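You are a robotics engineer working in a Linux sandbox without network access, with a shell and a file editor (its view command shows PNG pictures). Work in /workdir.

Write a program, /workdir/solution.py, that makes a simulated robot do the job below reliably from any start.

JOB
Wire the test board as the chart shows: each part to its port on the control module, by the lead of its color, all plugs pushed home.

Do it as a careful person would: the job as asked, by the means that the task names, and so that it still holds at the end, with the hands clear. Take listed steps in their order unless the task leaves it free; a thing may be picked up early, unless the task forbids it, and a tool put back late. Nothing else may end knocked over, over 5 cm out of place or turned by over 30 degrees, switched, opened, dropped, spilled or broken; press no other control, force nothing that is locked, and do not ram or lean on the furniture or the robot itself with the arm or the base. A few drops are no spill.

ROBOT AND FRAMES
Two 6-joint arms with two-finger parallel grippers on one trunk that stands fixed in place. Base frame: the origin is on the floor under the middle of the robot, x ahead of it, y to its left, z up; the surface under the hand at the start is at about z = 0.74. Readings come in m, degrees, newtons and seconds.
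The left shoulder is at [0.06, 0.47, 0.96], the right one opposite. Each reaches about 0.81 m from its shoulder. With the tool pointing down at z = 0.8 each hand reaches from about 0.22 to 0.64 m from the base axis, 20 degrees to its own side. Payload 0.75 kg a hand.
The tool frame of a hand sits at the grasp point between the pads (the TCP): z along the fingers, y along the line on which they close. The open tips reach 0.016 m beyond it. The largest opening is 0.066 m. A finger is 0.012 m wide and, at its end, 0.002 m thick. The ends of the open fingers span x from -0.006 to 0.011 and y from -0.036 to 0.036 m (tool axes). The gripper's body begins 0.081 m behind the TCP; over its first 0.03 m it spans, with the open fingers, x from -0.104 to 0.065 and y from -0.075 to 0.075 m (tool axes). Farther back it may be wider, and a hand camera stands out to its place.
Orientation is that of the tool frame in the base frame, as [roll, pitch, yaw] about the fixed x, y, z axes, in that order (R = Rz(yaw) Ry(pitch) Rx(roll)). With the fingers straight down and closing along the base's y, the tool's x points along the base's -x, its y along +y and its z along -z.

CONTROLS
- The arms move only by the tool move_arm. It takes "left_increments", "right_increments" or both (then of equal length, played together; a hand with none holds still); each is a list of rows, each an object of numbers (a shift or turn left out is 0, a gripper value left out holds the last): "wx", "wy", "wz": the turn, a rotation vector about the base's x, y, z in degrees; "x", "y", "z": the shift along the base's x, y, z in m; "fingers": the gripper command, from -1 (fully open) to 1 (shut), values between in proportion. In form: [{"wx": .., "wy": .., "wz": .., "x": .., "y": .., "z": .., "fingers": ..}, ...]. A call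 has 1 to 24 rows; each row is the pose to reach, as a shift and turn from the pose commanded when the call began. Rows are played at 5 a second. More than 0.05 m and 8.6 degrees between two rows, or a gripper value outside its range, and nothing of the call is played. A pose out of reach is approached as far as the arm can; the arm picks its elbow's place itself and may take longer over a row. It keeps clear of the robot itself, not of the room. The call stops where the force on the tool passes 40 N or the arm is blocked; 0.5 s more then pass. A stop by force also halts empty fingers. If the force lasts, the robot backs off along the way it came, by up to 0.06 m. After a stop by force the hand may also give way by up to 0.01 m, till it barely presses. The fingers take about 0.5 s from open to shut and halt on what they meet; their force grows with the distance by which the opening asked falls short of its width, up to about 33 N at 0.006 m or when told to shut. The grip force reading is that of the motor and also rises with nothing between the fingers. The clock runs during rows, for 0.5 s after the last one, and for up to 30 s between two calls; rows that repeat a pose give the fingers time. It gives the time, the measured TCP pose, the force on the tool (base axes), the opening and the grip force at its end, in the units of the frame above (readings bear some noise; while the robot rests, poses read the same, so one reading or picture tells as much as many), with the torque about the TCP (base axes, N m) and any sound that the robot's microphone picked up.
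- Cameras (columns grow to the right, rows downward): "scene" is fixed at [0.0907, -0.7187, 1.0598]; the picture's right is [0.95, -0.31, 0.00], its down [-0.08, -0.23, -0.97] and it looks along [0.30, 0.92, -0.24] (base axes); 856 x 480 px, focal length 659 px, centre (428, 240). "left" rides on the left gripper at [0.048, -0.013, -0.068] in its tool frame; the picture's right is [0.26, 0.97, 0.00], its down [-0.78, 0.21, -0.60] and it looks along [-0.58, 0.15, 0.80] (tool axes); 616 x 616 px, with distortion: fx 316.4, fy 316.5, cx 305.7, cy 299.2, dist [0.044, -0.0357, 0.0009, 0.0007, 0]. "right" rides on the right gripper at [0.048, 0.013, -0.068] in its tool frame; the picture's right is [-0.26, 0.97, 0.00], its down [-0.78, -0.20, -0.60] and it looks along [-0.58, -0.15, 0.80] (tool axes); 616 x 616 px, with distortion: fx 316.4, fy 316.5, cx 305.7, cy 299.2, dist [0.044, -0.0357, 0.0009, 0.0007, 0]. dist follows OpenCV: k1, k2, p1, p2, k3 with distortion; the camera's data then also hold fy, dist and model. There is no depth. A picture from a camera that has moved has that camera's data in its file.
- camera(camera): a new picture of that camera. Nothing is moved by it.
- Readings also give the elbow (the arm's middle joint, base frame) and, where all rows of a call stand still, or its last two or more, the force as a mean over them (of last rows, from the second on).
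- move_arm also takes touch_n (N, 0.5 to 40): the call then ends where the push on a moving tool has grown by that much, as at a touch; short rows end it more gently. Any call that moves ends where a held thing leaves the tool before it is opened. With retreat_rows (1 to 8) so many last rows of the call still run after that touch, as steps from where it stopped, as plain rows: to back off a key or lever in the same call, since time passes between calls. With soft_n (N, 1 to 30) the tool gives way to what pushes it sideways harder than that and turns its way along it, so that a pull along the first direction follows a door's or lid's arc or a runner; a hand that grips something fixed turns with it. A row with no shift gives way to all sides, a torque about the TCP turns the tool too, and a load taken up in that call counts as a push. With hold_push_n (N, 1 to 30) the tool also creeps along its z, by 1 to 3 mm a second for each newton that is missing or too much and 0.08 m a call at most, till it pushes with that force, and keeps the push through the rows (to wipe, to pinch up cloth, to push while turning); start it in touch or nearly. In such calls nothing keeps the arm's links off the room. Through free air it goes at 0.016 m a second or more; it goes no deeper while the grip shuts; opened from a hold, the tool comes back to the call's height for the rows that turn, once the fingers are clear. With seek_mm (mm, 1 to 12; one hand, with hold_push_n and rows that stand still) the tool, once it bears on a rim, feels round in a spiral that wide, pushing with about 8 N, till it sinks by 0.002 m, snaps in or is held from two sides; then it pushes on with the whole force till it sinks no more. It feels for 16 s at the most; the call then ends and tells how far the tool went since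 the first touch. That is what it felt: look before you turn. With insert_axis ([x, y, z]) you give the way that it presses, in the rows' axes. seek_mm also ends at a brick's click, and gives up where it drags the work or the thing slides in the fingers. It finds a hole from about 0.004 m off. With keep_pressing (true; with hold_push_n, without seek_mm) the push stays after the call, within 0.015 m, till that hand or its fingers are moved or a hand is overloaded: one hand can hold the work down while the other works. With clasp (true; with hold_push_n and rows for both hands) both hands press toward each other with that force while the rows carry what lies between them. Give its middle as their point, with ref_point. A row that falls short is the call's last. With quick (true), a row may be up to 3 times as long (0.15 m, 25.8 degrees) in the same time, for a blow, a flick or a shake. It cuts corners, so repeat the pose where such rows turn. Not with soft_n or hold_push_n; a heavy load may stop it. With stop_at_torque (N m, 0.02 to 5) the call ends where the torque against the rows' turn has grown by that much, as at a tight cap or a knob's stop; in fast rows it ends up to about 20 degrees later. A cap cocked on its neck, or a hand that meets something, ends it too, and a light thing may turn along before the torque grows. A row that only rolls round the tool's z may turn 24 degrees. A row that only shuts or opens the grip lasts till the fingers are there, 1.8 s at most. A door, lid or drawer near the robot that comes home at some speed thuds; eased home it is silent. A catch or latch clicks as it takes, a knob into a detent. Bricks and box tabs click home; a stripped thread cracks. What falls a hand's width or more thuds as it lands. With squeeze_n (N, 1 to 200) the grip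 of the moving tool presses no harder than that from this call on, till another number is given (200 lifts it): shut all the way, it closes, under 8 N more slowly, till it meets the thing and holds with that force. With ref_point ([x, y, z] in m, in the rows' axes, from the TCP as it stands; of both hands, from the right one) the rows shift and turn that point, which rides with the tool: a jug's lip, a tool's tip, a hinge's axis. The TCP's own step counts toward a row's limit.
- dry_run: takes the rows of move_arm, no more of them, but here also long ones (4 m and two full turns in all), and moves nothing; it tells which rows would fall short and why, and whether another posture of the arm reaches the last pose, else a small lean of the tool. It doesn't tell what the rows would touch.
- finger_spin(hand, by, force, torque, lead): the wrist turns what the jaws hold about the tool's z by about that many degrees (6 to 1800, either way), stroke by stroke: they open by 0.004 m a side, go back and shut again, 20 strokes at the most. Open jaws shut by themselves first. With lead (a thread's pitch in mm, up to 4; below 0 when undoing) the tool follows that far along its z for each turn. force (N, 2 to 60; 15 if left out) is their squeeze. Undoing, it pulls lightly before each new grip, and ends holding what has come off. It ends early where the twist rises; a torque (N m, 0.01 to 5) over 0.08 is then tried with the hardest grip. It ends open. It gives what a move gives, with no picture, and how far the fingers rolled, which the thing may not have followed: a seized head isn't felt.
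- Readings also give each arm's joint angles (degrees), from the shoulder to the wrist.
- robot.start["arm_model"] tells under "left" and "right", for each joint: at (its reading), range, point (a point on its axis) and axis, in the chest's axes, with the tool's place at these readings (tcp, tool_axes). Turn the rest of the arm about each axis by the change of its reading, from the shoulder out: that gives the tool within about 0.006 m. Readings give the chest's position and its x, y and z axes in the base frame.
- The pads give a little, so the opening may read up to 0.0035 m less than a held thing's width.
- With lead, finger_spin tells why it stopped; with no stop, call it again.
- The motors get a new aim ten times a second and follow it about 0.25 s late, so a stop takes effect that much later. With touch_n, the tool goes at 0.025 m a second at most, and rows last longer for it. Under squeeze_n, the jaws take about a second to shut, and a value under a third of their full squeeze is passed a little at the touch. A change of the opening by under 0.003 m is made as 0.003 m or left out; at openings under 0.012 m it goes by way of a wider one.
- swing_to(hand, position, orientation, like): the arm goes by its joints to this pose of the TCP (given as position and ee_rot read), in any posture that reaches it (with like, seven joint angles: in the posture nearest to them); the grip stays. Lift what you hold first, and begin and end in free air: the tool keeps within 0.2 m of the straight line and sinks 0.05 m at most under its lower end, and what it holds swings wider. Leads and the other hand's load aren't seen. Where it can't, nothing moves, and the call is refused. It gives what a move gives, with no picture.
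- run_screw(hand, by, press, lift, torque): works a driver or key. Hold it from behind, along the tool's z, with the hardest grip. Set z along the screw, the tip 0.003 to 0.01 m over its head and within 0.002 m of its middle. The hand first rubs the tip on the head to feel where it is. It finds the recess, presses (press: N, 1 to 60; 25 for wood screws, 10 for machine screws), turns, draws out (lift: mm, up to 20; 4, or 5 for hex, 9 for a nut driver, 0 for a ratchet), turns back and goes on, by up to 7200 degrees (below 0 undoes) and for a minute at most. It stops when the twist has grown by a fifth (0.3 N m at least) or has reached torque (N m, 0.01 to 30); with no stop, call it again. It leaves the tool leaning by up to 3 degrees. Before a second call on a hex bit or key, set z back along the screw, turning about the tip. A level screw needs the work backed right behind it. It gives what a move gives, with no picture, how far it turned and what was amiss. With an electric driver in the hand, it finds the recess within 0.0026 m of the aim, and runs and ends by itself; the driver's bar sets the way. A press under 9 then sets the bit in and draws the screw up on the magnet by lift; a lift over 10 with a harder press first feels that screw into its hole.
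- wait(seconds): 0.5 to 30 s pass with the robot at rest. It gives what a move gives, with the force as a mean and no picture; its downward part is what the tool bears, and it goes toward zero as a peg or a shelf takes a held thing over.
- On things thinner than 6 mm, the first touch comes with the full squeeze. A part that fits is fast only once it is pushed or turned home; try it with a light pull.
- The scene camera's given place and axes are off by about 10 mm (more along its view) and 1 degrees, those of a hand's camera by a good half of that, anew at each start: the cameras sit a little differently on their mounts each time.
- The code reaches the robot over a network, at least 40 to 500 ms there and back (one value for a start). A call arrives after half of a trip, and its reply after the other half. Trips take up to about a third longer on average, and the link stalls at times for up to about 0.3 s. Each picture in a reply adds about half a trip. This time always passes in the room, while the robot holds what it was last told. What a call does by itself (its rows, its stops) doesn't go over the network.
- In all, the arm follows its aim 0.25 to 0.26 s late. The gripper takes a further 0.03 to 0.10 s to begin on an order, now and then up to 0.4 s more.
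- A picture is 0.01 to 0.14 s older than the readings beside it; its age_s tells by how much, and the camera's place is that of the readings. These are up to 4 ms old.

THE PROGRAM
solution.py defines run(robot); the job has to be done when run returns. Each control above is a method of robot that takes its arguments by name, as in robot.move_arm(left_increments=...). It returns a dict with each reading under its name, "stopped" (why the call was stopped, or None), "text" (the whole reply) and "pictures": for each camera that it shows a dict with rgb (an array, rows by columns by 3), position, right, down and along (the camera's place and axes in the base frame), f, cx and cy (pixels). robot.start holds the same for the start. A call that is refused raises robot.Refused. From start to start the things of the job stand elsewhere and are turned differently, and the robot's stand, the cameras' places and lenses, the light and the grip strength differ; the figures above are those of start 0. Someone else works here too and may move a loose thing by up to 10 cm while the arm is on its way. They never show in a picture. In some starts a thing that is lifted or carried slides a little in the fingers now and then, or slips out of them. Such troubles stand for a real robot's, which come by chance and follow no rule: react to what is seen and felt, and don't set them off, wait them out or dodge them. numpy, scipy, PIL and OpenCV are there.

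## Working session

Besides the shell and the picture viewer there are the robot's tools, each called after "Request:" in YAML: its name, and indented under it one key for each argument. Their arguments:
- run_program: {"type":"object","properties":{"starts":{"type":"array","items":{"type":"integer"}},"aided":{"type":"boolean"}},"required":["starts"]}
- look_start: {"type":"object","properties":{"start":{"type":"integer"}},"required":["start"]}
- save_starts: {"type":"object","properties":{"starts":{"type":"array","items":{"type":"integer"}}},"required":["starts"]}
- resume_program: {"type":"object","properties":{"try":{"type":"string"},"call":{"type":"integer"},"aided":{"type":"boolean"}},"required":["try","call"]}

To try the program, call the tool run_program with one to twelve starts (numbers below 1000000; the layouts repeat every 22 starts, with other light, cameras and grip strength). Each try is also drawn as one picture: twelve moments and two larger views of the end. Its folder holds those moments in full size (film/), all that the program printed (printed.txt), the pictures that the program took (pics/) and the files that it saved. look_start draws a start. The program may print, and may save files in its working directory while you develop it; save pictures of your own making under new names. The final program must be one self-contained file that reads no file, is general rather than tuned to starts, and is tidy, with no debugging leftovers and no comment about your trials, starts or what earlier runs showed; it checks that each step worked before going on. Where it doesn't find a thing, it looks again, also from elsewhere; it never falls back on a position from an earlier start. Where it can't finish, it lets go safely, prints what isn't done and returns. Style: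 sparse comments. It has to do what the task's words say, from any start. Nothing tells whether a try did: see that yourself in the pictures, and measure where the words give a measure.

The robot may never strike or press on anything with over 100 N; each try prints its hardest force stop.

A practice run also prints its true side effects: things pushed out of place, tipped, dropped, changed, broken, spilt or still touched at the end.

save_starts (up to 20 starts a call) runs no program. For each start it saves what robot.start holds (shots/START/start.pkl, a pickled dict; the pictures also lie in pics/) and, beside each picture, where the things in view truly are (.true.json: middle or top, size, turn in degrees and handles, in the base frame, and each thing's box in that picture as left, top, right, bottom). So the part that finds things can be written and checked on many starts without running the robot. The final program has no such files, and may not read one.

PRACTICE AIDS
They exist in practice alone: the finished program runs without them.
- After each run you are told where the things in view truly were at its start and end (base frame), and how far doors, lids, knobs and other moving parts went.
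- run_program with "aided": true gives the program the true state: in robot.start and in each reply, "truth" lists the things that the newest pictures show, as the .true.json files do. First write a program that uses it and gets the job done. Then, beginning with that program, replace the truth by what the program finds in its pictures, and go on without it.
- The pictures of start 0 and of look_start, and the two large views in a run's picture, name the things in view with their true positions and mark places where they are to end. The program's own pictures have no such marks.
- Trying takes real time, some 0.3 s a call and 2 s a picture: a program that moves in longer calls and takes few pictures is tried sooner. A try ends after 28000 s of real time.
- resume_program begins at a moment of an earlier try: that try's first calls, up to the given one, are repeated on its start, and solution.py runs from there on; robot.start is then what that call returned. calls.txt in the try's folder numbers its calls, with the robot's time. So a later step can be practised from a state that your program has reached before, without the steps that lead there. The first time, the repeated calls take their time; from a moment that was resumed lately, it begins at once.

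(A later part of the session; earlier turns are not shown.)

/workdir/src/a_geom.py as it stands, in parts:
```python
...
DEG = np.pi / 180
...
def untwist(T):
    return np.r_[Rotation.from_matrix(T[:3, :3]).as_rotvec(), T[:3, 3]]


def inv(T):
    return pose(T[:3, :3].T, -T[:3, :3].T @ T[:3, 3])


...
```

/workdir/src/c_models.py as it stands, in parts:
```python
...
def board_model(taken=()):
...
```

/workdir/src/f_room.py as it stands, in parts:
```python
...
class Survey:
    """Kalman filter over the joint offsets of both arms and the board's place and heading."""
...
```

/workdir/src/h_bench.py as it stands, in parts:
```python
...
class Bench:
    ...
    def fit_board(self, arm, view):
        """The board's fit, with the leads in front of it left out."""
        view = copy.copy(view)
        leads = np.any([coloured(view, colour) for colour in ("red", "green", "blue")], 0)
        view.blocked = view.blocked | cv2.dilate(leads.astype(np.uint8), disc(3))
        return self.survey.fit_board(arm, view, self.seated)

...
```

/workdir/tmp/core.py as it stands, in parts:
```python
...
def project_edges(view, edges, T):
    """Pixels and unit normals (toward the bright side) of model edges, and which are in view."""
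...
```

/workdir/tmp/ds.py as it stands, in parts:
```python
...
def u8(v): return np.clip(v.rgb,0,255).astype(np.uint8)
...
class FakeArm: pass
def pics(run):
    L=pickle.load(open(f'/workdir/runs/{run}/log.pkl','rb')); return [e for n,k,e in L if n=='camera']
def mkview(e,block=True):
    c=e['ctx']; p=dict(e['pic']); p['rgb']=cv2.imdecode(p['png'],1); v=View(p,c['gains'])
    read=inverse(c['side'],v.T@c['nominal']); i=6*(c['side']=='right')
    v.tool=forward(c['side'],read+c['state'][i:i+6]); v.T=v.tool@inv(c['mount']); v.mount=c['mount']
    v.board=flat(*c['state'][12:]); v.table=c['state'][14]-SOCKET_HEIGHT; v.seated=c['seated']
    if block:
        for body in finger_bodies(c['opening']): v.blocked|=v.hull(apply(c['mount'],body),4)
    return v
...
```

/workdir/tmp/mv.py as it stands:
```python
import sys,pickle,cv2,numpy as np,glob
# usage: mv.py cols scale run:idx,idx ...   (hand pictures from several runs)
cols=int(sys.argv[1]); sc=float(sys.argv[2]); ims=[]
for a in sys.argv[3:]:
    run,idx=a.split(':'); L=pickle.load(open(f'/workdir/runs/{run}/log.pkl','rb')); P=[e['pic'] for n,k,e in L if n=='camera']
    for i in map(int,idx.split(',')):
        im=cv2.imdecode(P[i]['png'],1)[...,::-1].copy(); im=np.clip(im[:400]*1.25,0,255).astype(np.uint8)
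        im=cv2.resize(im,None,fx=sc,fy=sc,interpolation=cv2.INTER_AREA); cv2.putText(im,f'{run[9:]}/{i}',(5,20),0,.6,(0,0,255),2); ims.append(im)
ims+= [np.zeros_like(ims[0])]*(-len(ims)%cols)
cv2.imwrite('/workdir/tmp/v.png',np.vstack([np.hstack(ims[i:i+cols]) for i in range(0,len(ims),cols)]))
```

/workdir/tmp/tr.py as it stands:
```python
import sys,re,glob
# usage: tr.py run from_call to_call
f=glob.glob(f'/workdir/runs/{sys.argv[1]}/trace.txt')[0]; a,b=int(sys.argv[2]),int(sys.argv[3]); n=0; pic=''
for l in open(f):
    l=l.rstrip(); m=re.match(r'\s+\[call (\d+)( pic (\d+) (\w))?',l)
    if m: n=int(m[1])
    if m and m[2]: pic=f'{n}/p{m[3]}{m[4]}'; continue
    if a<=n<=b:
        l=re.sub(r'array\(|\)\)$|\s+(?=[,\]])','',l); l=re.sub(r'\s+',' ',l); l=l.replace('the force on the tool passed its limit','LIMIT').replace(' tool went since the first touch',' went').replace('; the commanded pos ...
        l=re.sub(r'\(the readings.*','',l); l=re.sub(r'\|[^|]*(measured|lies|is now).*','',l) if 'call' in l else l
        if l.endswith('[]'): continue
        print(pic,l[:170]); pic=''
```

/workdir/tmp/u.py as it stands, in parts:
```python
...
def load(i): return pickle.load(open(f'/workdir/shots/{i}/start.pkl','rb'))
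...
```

```bash
cd /workdir && python3 tmp/tr.py 026_start80 133 143 | cut -c1-200 | grep -v "look \|sees\|checkpoint"; python3 tmp/tr.py 026_start82 75 85 | cut -c1-200 | grep -v "look \|sees\|checkpoint"; python3 tmp/tr.py 026_start82 342 362 | cut -c1-200 | grep -v "look \|sees\|checkpoint";  python3 tmp/tr.py 026_start67 157 169 | cut -c1-200 | grep -v "look \|sees\|checkpoint"; python3 tmp/tr.py 026_start84 321 332 | cut -c1-200 | grep -v "look \|sees\|checkpoint"; echo; head -60 runs/026_start66/trace.txt | cut -c1-200 | head -34; cat > tmp/ms.py <<'EOF'
import glob,re,numpy as np
R=[]
for f in sorted(glob.glob('/workdir/runs/02[026]_*/trace.txt')):
    if '026_start81' in f: continue
    L=[l.strip() for l in open(f)]
    for i,l in enumerate(L):
        if l.startswith('place'):
            op=float(re.search(r', (0\.0\d+), \d\)',l)[1])
            m=[k for k in L[i+1:i+8] if k.startswith('miss')]; g=[k for k in L[i+1:i+10] if k.startswith(('grip','FAILED'))]
            if m and g: R.append((op,float(re.search(r'\[(.*?)\]',m[-1])[1].split()[2]),g[0]))
for op in (0.03,0.0245):
    r=[x for x in R if x[0]==op]; print(op,len(r),'not down',sum('down' in x[2] for x in r),'z>3',sum(x[1]>3 for x in r))
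EOF
python3 tmp/ms.py
```

```text
  take blue (395 -4 735 | r1 p0 h-85) left 20 for port 1
136/p35l  refit 0.93 True (394 -0 733 | r-1 p1 h-85) [-0.6 3.8 -2.4]
  place (20.0, 20, (21.5, 0.0245, 0)) (112.75, 20)
138/p36l  refit 0.87 True (395 0 733 | r-1 p1 h-85) [0.8 0.1 0.3]
  miss [10.4 -2.9 9.5] [-1.0, 3.4, 7.2]
 FAILED blue port 1 the fingers did not get down
  take green (385 272 743 | r0 p-1 h65) left 20 for port 2
78/p18l  refit 0.77 True (388 277 742 | r-0 p0 h64) [ 2.6 4.7 -1.]
  place (51.0, 10, (11.5, 0.0245, 4)) (225.0, 20)
80/p19l  refit 0.93 True (387 276 743 | r-0 p0 h64) [-0.6 -1.1 1.1]
  miss [ 7.1 -3.4 7.3] [2.9, -1.1, 14.1]
 FAILED green port 2 the fingers did not get down
  take yellow (209 19 743 | r-0 p-0 h-93) None {} for door switch
  tug yellow (209 19 743 | r-0 p-0 h-93) left [212. 55. 736.] yaw 57 tilt 33 opening 0.024 [80. 0. 0.]
345/p87l  cable 4.5 0.0
  miss [3.3 1.2 4.3] [-2.9, 11.8, 17.0]
  [call 348] stopped in row 1 (left hand): LIMIT at 43 N 
  grip 0.0164
 FAILED yellow door switch the fingers did not close on the right thing
  take yellow (190 24 744 | r-0 p0 h-120) None {} for door switch
  tug yellow (190 24 744 | r-0 p0 h-120) left [217. 75. 736.] yaw 37 tilt 12 opening 0.024 [110. 0. 0.]
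355/p89l  cable 4.4 -1.0
  miss [1.1 1.6 2.1] [0.6, 2.3, 13.2]
  grip 0.0022
  pulled 0.0024
  take white (412 9 741 | r1 p-0 h-84) right -20 for sensor
161/p41r  refit 0.82 True (415 9 742 | r-0 p-1 h-85) [ 2.1 -0.1 1.2]
  place (12.0, -20, (None, 0.03, 4)) (23.5, -20)
163/p42r  refit 0.84 True (415 9 742 | r-0 p-1 h-85) [ 0.5 0.2 -0.1]
  miss [-1.6 -0.8 -0.3] [-5.4, -6.3, 3.6]
  grip 0.0179
 FAILED white sensor the fingers did not close on the right thing
  take yellow (407 -46 742 | r-0 p-0 h-85) right 0 for door switch
324/p81r  refit 0.81 True (408 -46 743 | r-0 p-0 h-85) [ 1.3 -0.4 0.3]
  place (36.5, -5, (11.5, 0.03, 4)) (91.25, 0)
326/p82r  refit 0.8 True (408 -46 742 | r-1 p-0 h-85) [ 0.5 -0.4 -0.2]
  miss [2.1 0. 3.3] [-2.3, -4.6, 2.6]
  grip 0.0187
 FAILED yellow door switch the fingers did not close on the right thing

mount left 0.96 [ 0.  -0.2  0.2 -4.3 -1.2  4.2]
      [call 3 pic 0 left]
      [call 5 pic 1 left]
      [call 7 pic 2 left]
dead band left [0.04, 0.82, 0.52, 0.22, 0.3, 0.06] [0.09, 0.06, 0.17, 0.13, 0.16, 0.09]
mount right 1.0 [ 0.   0.4 -0.2  9.9  7.7 -2.3]
      [call 19 pic 3 right]
      [call 21 pic 4 right]
      [call 23 pic 5 right]
dead band right [0.04, 0.83, 0.52, 0.21, 0.3, 0.06] [0.1, 0.09, 0.11, 0.11, 0.08, 0.2]
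board [488.9 122.7 774.6   0.3] [ 0.4  0.4  0.  -1.   2.5 -4.   0.3 -0.7  1.1  2.9 -1.4  3.1]
      [call 35 pic 6 left]
 look left [318. 322.] -10
   sees {'green': ['(374 315 743 | r-1 p-1 h96)'], 'blue': ['(360 232 743 | r-1 p-0 h90)'], 'red': ['(318 392 744 | r1 p-0 h87)']}
      [call 38 pic 7 right]
 look right [320. -78.] -10
   sees {'green': ['(416 -82 744 | r1 p-0 h-84)'], 'blue': ['(320 -166 744 | r-1 p-0 h-90)'], 'white': ['(377 -161 744 | r-1 p-1 h-86)'], 'red': ['(296 -7 743 | r-1 p0 h-93)']}
      [call 40 pic 8 right]
 look right [ 240. -118.] -10
   sees {'white': ['(378 -162 743 | r0 p-1 h-86)'], 'yellow': ['(207 -170 745 | r-1 p-0 h-89)']}
      [call 43 pic 9 left]
 look left [238. 282.] -10
   sees {'white': ['(405 237 744 | r-0 p-1 h72)'], 'yellow': ['(199 233 743 | r0 p1 h91)']}
  checkpoint 43
      [call 46 pic 10 right]
 look right [416. -82.] -10
   sees {'green': ['(411 -87 743 | r-0 p-0 h-83)']}
 take green (411 -87 743 | r-0 p-0 h-83) right 10 for wash motor
      [call 48 pic 11 right]
  refit 0.89 True (422 -80 748 | r-1 p0 h-84) [10.2  7.   5.3]
  place (0.0, 10, (None, 0.03, 0)) (0.0, 10)
      [call 50 pic 12 right]
  refit 0.96 True (422 -79 749 | r-1 p1 h-84) [0.5 0.4 0.8]
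   miss [-1.2 -1.8  0.2] [1.0, 1.5, 2.7]
0.03 391 not down 0 z>3 8
0.0245 90 not down 5 z>3 13
```

```bash
cd /workdir && cat > tmp/rp.py <<'EOF'
import sys
exec(open('/workdir/tmp/ds.py').read())
exec(''.join(l for f in 'e_arm f_room'.split() for l in open(f'/workdir/src/{f}.py')))
np.set_printoptions(suppress=True,precision=1,linewidth=200)
run=sys.argv[1]; P=pics(run)
ims=[]
for i in map(int,sys.argv[2].split(',')):
    e=P[i]; v=mkview(e); c=e['ctx']
    arm=FakeArm(); arm.mount=c['mount']; arm.side=c['side']
    S=Survey([arm,arm]); S.state=c['state'].copy()
    out=[]
    for r in (12,24,40):
        f=S.fit_board(arm,v,c['seated'],r)
        out.append(None if f is None else (f.count,round(f.share,2),untwist(inv(v.board)@v.T@f.T)*U))
    print(i,c['side'],c['state'][6:12]/DEG if c['side']=='right' else c['state'][:6]/DEG,c['state'][12:15]*1e3,out)
    im=u8(v).copy(); T=inv(v.T)@v.board; E=board_model(c['seated'])(T); u,n,s=project_edges(v,E,T)
    for q in u[s]: cv2.circle(im,tuple(np.round(q).astype(int)),1,(255,0,255),-1)
    ims.append(im[...,::-1])
while len(ims)%3: ims.append(ims[0]*0)
cv2.imwrite('/workdir/tmp/v.png',np.vstack([np.hstack(ims[i:i+3]) for i in range(0,len(ims),3)]))
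EOF
python3 tmp/rp.py 026_start66 4,5,7,8,10,14,15,16,22
```

```text
4 right [-0.2 -0.3  0.4  3.2 -2.1  1.9] [490.8 125.6 773.5] [(191, 0.99, array([ 0.8, -0.3,  0. , -0.3,  4.4,  4.1])), (192, 0.99, array([ 0.8, -0.4,  0. , -0.4,  4.4,  4.3])), (192, 0.99, array([ 0.8, -0.5,  0. , -0.4,  4.4,  4.3]))]
5 right [ 0.1 -0.5  1.1  2.8 -1.7  2.9] [489.2 123.5 773.2] [(463, 0.98, array([-0.6, -0.3, -0.5,  3.6, -3.3, -0.5])), (463, 0.98, array([-0.6, -0.4, -0.6,  3.6, -3.3, -0.6])), (462, 0.98, array([-0.6, -0.4, -0.6,  3.7, -3.3, -0.6]))]
7 right [ 0.3 -0.7  1.2  2.9 -1.5  3. ] [488.4 122.8 774.5] [(367, 0.96, array([-0.1,  0.1,  0.5, -4.7,  2.8,  1. ])), (370, 0.97, array([-0.2,  0. ,  0.4, -4.5,  2.8,  0.7])), (372, 0.97, array([-0.2, -0. ,  0.4, -4.5,  2.8,  0.5]))]
8 right [ 0.3 -0.6  1.3  2.6 -1.7  3.3] [488.6 123.1 774.1] [(360, 0.95, array([-0.4,  0.1, -0.1, -1.2, -1.8, -3.3])), (361, 0.95, array([-0.5, -0.2, -0.2, -1.1, -1.8, -3.5])), (361, 0.95, array([-0.6, -0.5, -0.3, -1. , -1.8, -3.7]))]
10 right [ 0.2 -0.5  1.1  2.6 -1.8  3.2] [488.8 123.6 774. ] [(312, 0.94, array([ -1. ,   1.1,   0.6, -10.1,  -4.1,  -9. ])), (317, 0.95, array([ -1.4,   1.3,   0.5,  -9.6,  -4. , -11.5])), (318, 0.95, array([ -1.5,   1.3,   0.5,  -9.5,  -4. , -12. ]))]
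14 right [ 0.2 -1.3  1.9  2.6 -2.3  3.5] [487.2 121.  774.3] [None, (60, 0.71, array([ 0.3, -0.6, -0.2,  5.6,  3.1,  8.3])), (60, 0.71, array([ 0.2, -0.6, -0.3,  5.9,  3.1,  8. ]))]
15 right [ 0.2 -1.3  1.9  2.6 -2.3  3.5] [487.2 121.  774.3] [None, (68, 0.58, array([ 0.6, -0.9, -0. ,  4.6,  3.4, 10. ])), None]
16 right [ 0.2 -1.3  1.9  2.6 -2.3  3.5] [487.2 121.  774.3] [None, (75, 0.63, array([ 0.7, -0.5, -0. ,  5. ,  3.5,  9.8])), (55, 0.61, array([-0.3, -0.7,  0.8,  5.3,  3.4,  4.4]))]
22 right [ 0.1 -1.1  2.   2.6 -2.2  3.4] [487.3 121.2 774.3] [(149, 0.71, array([ 0.1,  0.1, -0.2,  3.9, -1. ,  1.2])), (149, 0.71, array([ 0.1,  0.1, -0.2,  3.9, -1. ,  1.2])), (149, 0.71, array([ 0.1,  0.1, -0.2,  3.9, -1. ,  1.2]))]
```

View /workdir/tmp/v.png

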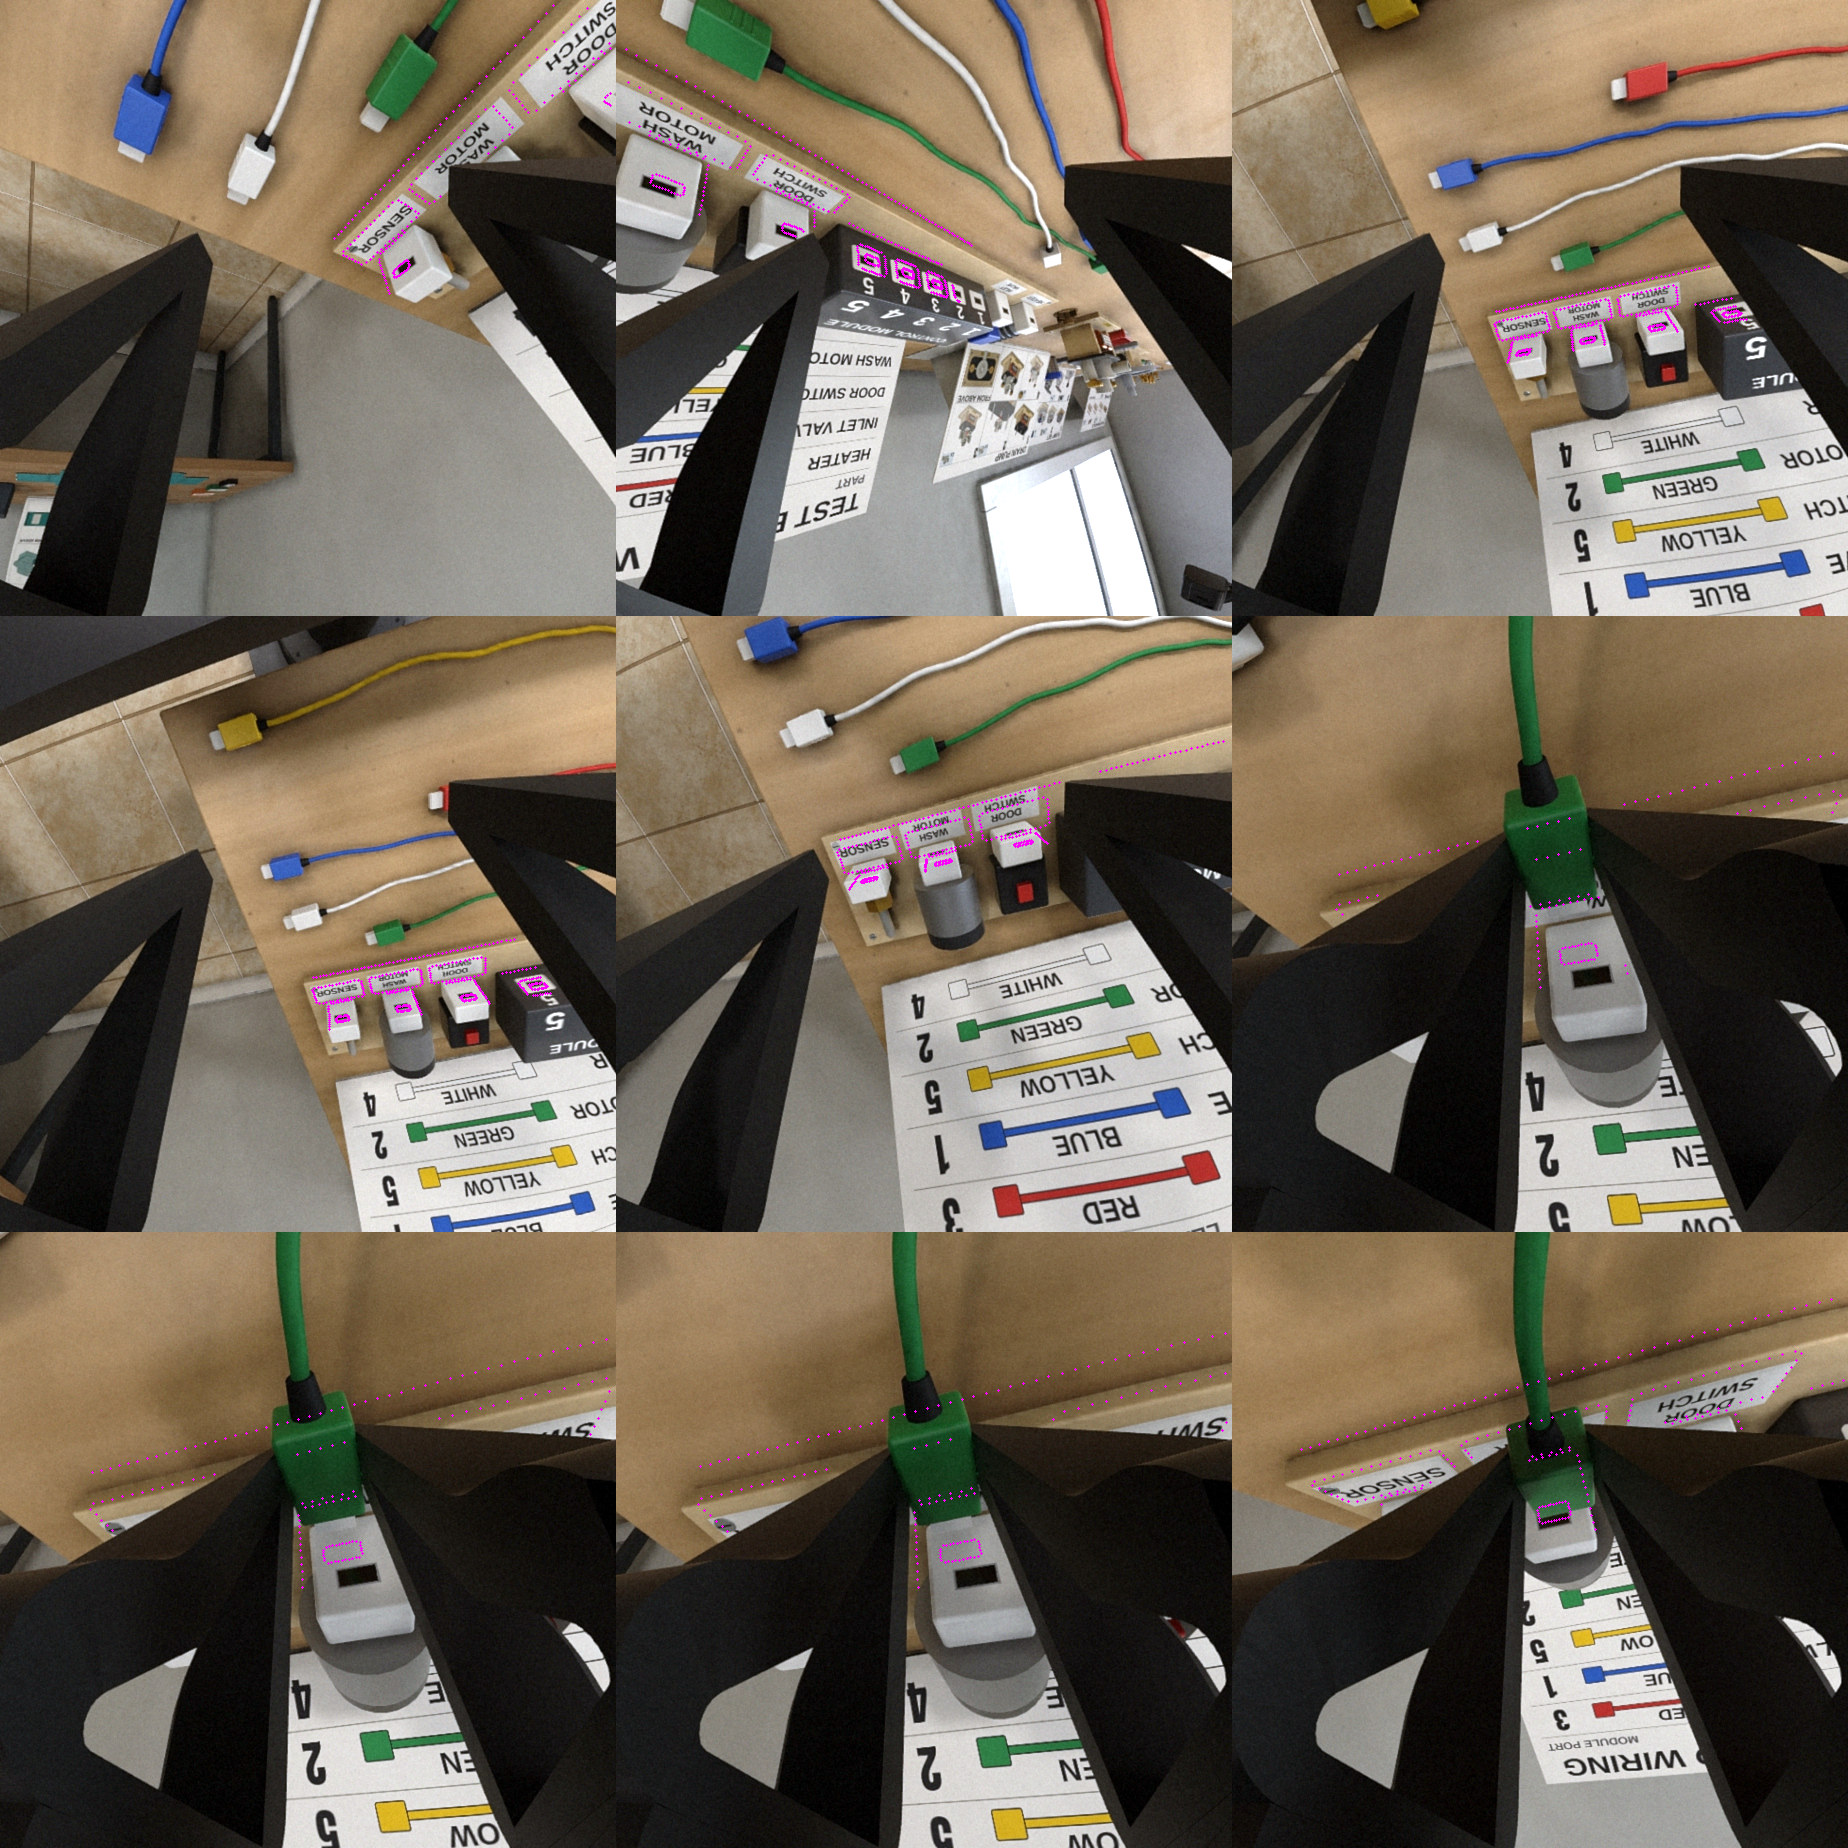

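```bash
cd /workdir && grep -c "board None" runs/02[026]_*/trace.txt | grep -v ":0"; python3 tmp/tr.py 026_start84 131 170 | cut -c1-200 | grep -v "look \|sees\|checkpoint"; echo ...; python3 tmp/tr.py 026_start84 385 470 | cut -c1-200 | grep -v "look \|sees\|checkpoint"; echo; python3 tmp/tr.py 026_start82 165 235 | cut -c1-200 | grep -v "look \|sees\|checkpoint"
```

```text
runs/020_start23/trace.txt:1
runs/020_start32/trace.txt:1
runs/026_start66/trace.txt:3
runs/026_start68/trace.txt:1
runs/026_start81/trace.txt:8
runs/026_start87/trace.txt:1
  take blue (426 -99 741 | r-0 p-1 h-87) right 10 for port 1
134/p32r  refit 0.76 True (428 -99 740 | r-1 p1 h-87) [ 1.4 -0. -0.7]
  place (41.25, -15, (11.5, 0.03, 0)) (124.75, 10)
136/p33r  refit 0.73 True (428 -99 742 | r-2 p0 h-84) [ 0.9 -0.5 1.4]
  miss [ 2.1 -2.6 2.1] [-3.5, -4.5, 3.3]
  miss [ 0.5 0.7 -1.5] [-5.1, -3.7, 1.9]
  grip 0.0173
141/p34r  in hand 0.77 [(47, 67), (21, 21)] [-0. -0.3 0. 3.9 -0.4 1.6]
  draped 0
  spot (298 -24 741 | r0 p0 h-103) 0
  [call 142] stopped in row 8 (right hand): the arm was blocked (hand on something outside)
 FAILED blue port 1 the lead or the hand caught on something
  spot (463 -51 741 | r0 p0 h-102) 0
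  miss [ 3.1 -1.3 1.8] [-1.9, -6.2, 2.9]
  miss [ 4.2 -0.6 1.5] [0.4, -4.1, 3.3]
  take blue (424 -82 738 | r1 p-1 h-74) left 40 for port 1
153/p36l  refit 0.85 True (423 -78 736 | r0 p1 h-75) [-1.3 4.5 -3.]
  place (60.25, 40, (11.5, 0.03, 4)) (117.5, 40)
  tug blue (424 -82 738 | r1 p-1 h-74) left [414. -48. 733.] yaw 106 tilt 24 opening 0.016 [46. 38.6 0.]
156/p37l  cable 3.9 -2.0
  miss [ 3.6 -1.1 5.9] [-4.7, 7.3, 5.7]
  grip 0.004
  pulled 0.004
  take blue (398 -83 742 | r1 p-1 h-113) right -20 for port 1
169/p40r  refit 0.82 True (400 -84 743 | r-1 p-1 h-113) [ 2.3 -0.9 0.5]
  place (3.5, -20, (11.5, 0.0245, 0)) (30.25, -20)
...
  take yellow (359 244 743 | r1 p-1 h90) left 20 for port 5
388/p97l  refit 1.0 True (363 245 743 | r-0 p-1 h90) [ 4.1 1.2 -0.1]
  place (0.0, 20, (None, 0.03, 0)) (0.0, 20)
390/p98l  refit 0.91 True (363 245 744 | r-0 p-0 h90) [-0.2 -0.5 0.6]
  miss [-1.7 0.7 0.5] [0.4, -0.1, 1.8]
  grip 0.0169
394/p99l  in hand 0.93 [(53, 59), (21, 21)] [-0. -1.6 -0.1 -0.5 0.2 0.2]
  draped 0
  spot (297 36 743 | r0 p0 h70) -0.3
  miss [ 1.6 -3.2 1.7] [-3.2, 7.8, 2.4]
  miss [-0.8 2. -0.1] [4.0, -10.4, -4.7]
  take yellow (292 38 744 | r-0 p-1 h71) right 20 for port 5
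405/p101r  refit 0.98 True (295 35 743 | r1 p1 h70) [ 3.3 -3. -1.7]
  place (0.0, 20, (None, 0.03, 0)) (0.0, 20)
407/p102r  refit 0.96 True (295 35 744 | r2 p0 h70) [-0.2 0. 1.1]
  miss [0.7 0.9 0.5] [-3.1, -6.0, 2.7]
  grip 0.0169
411/p103r  in hand 0.99 [(79, 80), (21, 21)] [ 0.1 0.7 -0.3 -1.1 0. -0.3]
  draped 0
  pad [-14.5 -0.1 0.6] ease -18.5
  spot (297 6 743 | r0 p0 h53) 0
  retilt 21 40 -17 0
  miss [0.4 1.8 0.8] [-0.4, 0.7, 10.9]
416/p104r  refit 0.98 False (297 8 743 | r0 p1 h58) [-1.4 2.3 -0.5]
  miss [ 0.1 -1.6 0.4] [-2.0, -2.8, 3.0]
  grip 0.0169
420/p105r  in hand 0.96 [(75, 79), (21, 21)] [ 0.2 -0.1 -0.7 1.8 -0.3 0.1]
  draped 0
  pad [-20.3 0.1 0.4] ease -2.0
422/p106r  in hand 0.93 [(74, 79), (19, 21)] [ 0.1 -0.1 -0.1 0.8 -0.1 -0.4]
  board (176, 0.92, (11, 12)) plug [ 0.4 -0. 3.1 -35.8 -1.7 1.8]
  pad [-21.1 0.1 0.9] ease -2.0
424/p107r  in hand 0.89 [(73, 79), (16, 21)] [ 0. -0.4 -0.1 -0.1 -0.1 0.1]
  board (168, 0.9, (12, 12)) plug [ -0.1 -0.5 3.6 -27.8 0.9 -1.]
  pad [-21.1 0.2 0.9] ease -2.0
426/p108r  in hand 0.93 [(75, 79), (18, 21)] [ 0. 0.3 -0.1 -0.1 0. -0.]
  board (163, 0.92, (10, 10)) plug [ 0.1 0.6 3.5 -19.2 -0.7 -1.]
  press 5 [ 2.8 -0.5 0.9] [-0.3 -0.2 3.7] [-6.1, -3.0, 0.5] 69.0
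  press 6 [3.7 0.1 0.9] [-0.2 -0.4 3.9] [0.2, 6.4, -6.7] 69.0
  press 11 [5.1 0.7 0.8] [-0.2 -0.4 3.7] [-10.3, -0.3, -5.6] 69.5
  press 16 [8.2 1.2 0.7] [ 0. -0.8 3.6] [-13.4, 4.0, -3.0] 70.0
  press 22 [8.5 1.8 0.1] [ 0.1 -0.4 3.5] [-15.3, 7.9, -4.1] 70.2
  press 26 [ 8.1 1. -4.] [ 0.3 -0.6 3.4] [4.6, 10.1, -2.7] 70.4
  press 28 [ 8. 1.5 -4.8] [ 0.2 -0.6 3.3] [2.9, 11.8, -2.6] 70.7
  press 31 [ 7.5 0.9 -4.8] [-0.2 -0.7 3.9] [6.9, 16.8, -6.1] 70.4
  [call 436] stopped in row 7 (right hand): LIMIT at 40 N 
438/p109r  in hand 0.98 [(78, 80), (21, 21)] [ 0. -7.5 0.4 -0.5 0.2 4.5]
 FAILED yellow port 5 the plug did not go home
  spot (463 -35 743 | r0 p0 h3) 0
  miss [-0.1 -0.5 -0.7] [-3.8, -3.6, 2.5]
  take yellow (455 -37 742 | r-1 p1 h-7) right 40 for port 5
447/p111r  refit 0.96 True (457 -37 742 | r-1 p1 h-7) [ 2.1 -0.4 0.]
  place (0.0, 40, (None, 0.03, 0)) (0.0, 40)
449/p112r  refit 0.98 True (457 -37 742 | r-1 p1 h-7) [0.4 0.2 0.]
  miss [-0. -1. -0.2] [-3.9, -6.2, 3.4]
  grip 0.0169
453/p113r  in hand 0.78 [(57, 79), (21, 21)] [ 0.2 0.5 -0.2 -0.2 -0.1 0.3]
  draped 0
  pad [-18.3 0.1 0.] ease -2.7
455/p114r  in hand 0.95 [(54, 58), (21, 21)] [-0.1 0.2 0.3 0. 0.3 -0.1]
  board (168, 0.92, (0, 0)) plug [ 0.1 0.6 4.3 -38.7 1.2 5.]
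  pad [-18.3 -0.1 0.1] ease -2.8
457/p115r  in hand 0.99 [(57, 58), (21, 21)] [-0.1 -0.2 0.2 0.1 0.1 0.1]
  board (165, 0.89, (12, 12)) plug [ -0.2 -0.6 3.5 -27.4 -0.4 -1.1]
  pad [-18.4 -0.1 0.1] ease -2.9
459/p116r  in hand 0.99 [(57, 58), (21, 21)] [ 0. -0. 0. 0.1 0. -0.]
  board (149, 0.92, (0, 0)) plug [ 0.2 0.1 3.6 -18.5 -1.5 -0.1]
  press 5 [ 1.5 -1.4 -1.1] [-0.3 0.2 3.] [-12.6, -10.2, 1.8] 70.0
  press 6 [ 5. 1.4 -0.1] [-0.2 -0.3 3.7] [3.1, 11.6, -3.8] 70.5
  press 11 [ 6.8 1.6 -0.4] [-0.3 -0.2 3.5] [-9.2, 0.4, -5.8] 71.0
  press 16 [ 9.5 2.1 -0.3] [-0.3 -0.3 4.1] [-17.4, -3.4, -7.6] 71.2
  [call 465] heard: snap
  press 22 [12. 2.4 0.4] [-0. -0.5 3.5] [-17.0, 3.6, -6.7] 71.7
  press 18 [11.8 2.2 0.6] [ 0.1 -0.6 3.6] [-8.6, 11.1, -6.1] 71.5
 SEATED yellow port 5 911

  take white (243 -80 744 | r-0 p-1 h-101) left 25 for sensor
169/p42l  refit 0.99 True (245 -76 740 | r-1 p2 h-101) [ 2.3 4.8 -4.4]
  place (0.0, 25, (None, 0.03, 0)) (0.0, 25)
171/p43l  refit 0.93 True (246 -76 740 | r-1 p2 h-101) [ 0.3 -0. 0.4]
  miss [ 1.3 1.2 -0.4] [-3.0, 6.5, 3.2]
  grip 0.0168
175/p44l  in hand 0.86 [(46, 57), (21, 21)] [-0.1 0.9 -0.4 0.7 0. -0.5]
  draped 0
  spot (275 -74 744 | r0 p0 h-122) 0
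  miss [ 1.4 -2.2 1.] [-1.5, 2.2, 1.9]
  take white (272 -83 744 | r0 p-0 h-118) left 25 for sensor
187/p46l  refit 0.99 True (274 -79 740 | r-1 p1 h-118) [ 1.8 3.9 -4.1]
  place (0.0, 25, (None, 0.03, 0)) (0.0, 25)
189/p47l  refit 0.9 True (274 -80 740 | r-1 p1 h-118) [ 0.2 -0.6 0.4]
  miss [ 2.4 -0.7 -0.9] [-2.1, 4.6, 1.1]
  grip 0.0168
193/p48l  in hand 0.81 [(42, 57), (21, 21)] [-0.1 0.2 -0.5 -0.1 0.1 0.2]
  draped 0
  spot (290 -74 743 | r0 p0 h-119) 0
  miss [-0.8 0.8 -0.7] [-0.2, -0.2, 2.4]
  take white (285 -78 744 | r-1 p-1 h-117) left 25 for sensor
205/p50l  refit 0.99 True (287 -75 740 | r-1 p1 h-117) [ 1.6 3.3 -3.9]
  place (0.0, 25, (None, 0.03, 0)) (0.0, 25)
207/p51l  refit 0.88 True (287 -75 740 | r-1 p1 h-118) [0.2 0.2 0.3]
  miss [ 0.8 -0.6 0.2] [-3.6, 6.5, 3.2]
  grip 0.0168
211/p52l  in hand 0.77 [(40, 58), (21, 21)] [-0.1 0.7 -0.1 -1.2 0.1 -1.1]
  draped 0
  spot (290 -74 743 | r0 p0 h-117) 0
  miss [-1.5 1.1 -2.5] [1.1, -0.6, 0.8]
  miss [-1. 0.5 -0.2] [-4.8, 6.7, 1.5]
  take white (287 -78 743 | r-0 p-1 h-114) right -20 for sensor
222/p54r  refit 0.82 True (293 -80 745 | r0 p-1 h-115) [ 6.1 -2.1 1.4]
  place (0.0, -20, (None, 0.03, 0)) (0.0, -20)
224/p55r  refit 0.88 True (293 -80 744 | r1 p-1 h-114) [ 0.2 0.2 -0.2]
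  miss [-0.2 -1.1 -0.9] [-2.5, -2.5, 3.2]
  grip 0.0168
228/p56r  in hand 0.93 [(61, 67), (21, 21)] [-0. -0.7 0. 0. -0.2 0.5]
  draped 0
  pad [-15.5 0.2 0.2] ease -18.7
  spot (290 -89 743 | r0 p0 h-86) 0
  retilt -21 20 28 0
  miss [0.5 0.9 0.9] [4.4, 4.0, -3.0]
233/p57r  refit 0.97 False (292 -97 743 | r0 p0 h-72) [ 6.1 -7.4 -0.4]
  miss [-0.9 -0.4 -1.3] [4.6, 6.3, -3.8]
  grip 0.0168
```

```bash
cd /workdir && python3 - <<'EOF'
import pickle
L=pickle.load(open('/workdir/runs/026_start84/log.pkl','rb'))
for i in (139,141,142):
    n,kw,e=L[i]; print(i+1,n,len(kw.get('right_increments',[])),{k:v for k,v in e.items() if k.startswith('right_') and k[6:] in('position','ee_rot','ft_force','joint angles')},e['stopped'])
n,kw,e=L[141]
for r in kw['right_increments']: print({k:round(v,3) for k,v in r.items()})
EOF
python3 tmp/mv.py 4 0.62 026_start84:31,32,34,35
```

```text
140 move_arm 4 {'right_position': [0.4334, -0.1125, 0.7962], 'right_ee_rot': [-177.4, -15.4, 94.6], 'right_ft_force': [0.6, -0.8, -5.2], 'right_joint angles': [38.3, 40.4, 0.0, 82.2, 18.2, 52.3, 112.8]} None
142 move_arm 15 {'right_position': [0.4343, -0.1306, 0.8224], 'right_ee_rot': [179.6, -14.7, 76.0], 'right_ft_force': [-0.4, -3.1, -1.9], 'right_joint angles': [38.8, 32.8, 0.0, 90.4, 12.0, 45.4, 135.2]} stopped in row 8 (right hand): the arm was blocked (hand on something outside); the commanded pose is now the measured one
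143 move_arm 10 {'right_position': [0.47, -0.0666, 0.7781], 'right_ee_rot': [-177.3, -14.8, 75.2], 'right_ft_force': [-2.8, -4.8, 2.8], 'right_joint angles': [40.9, 50.4, 0.0, 66.3, 13.2, 53.3, 138.3]} None
{'wx': -0.007, 'wy': -0.008, 'wz': 0.038, 'x': -0.001, 'y': -0.001, 'z': 0.015}
{'wx': -0.014, 'wy': -0.017, 'wz': 0.079, 'x': -0.001, 'y': -0.001, 'z': 0.031}
{'wx': -0.162, 'wy': 0.29, 'wz': -2.88, 'x': -0.021, 'y': 0.009, 'z': 0.028}
{'wx': -0.155, 'wy': 0.408, 'wz': -5.8, 'x': -0.04, 'y': 0.021, 'z': 0.027}
{'wx': -0.16, 'wy': 0.516, 'wz': -8.724, 'x': -0.058, 'y': 0.032, 'z': 0.027}
{'wx': -0.178, 'wy': 0.61, 'wz': -11.653, 'x': -0.077, 'y': 0.043, 'z': 0.027}
{'wx': -0.203, 'wy': 0.688, 'wz': -14.589, 'x': -0.095, 'y': 0.055, 'z': 0.026}
{'wx': -0.234, 'wy': 0.748, 'wz': -17.53, 'x': -0.114, 'y': 0.066, 'z': 0.026}
{'wx': -0.265, 'wy': 0.79, 'wz': -20.478, 'x': -0.132, 'y': 0.077, 'z': 0.026}
{'wx': -1.567, 'wy': 1.509, 'wz': -20.363, 'x': -0.134, 'y': 0.075, 'z': 0.001}
{'wx': -1.578, 'wy': 1.499, 'wz': -20.398, 'x': -0.134, 'y': 0.075, 'z': -0.01}
{'wx': -1.587, 'wy': 1.489, 'wz': -20.431, 'x': -0.134, 'y': 0.075, 'z': -0.021}
{'wx': -1.597, 'wy': 1.479, 'wz': -20.462, 'x': -0.134, 'y': 0.075, 'z': -0.033}
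{'wx': -1.606, 'wy': 1.47, 'wz': -20.491, 'x': -0.133, 'y': 0.076, 'z': -0.044}
{'wx': -1.606, 'wy': 1.47, 'wz': -20.491, 'x': -0.133, 'y': 0.076, 'z': -0.044}
```

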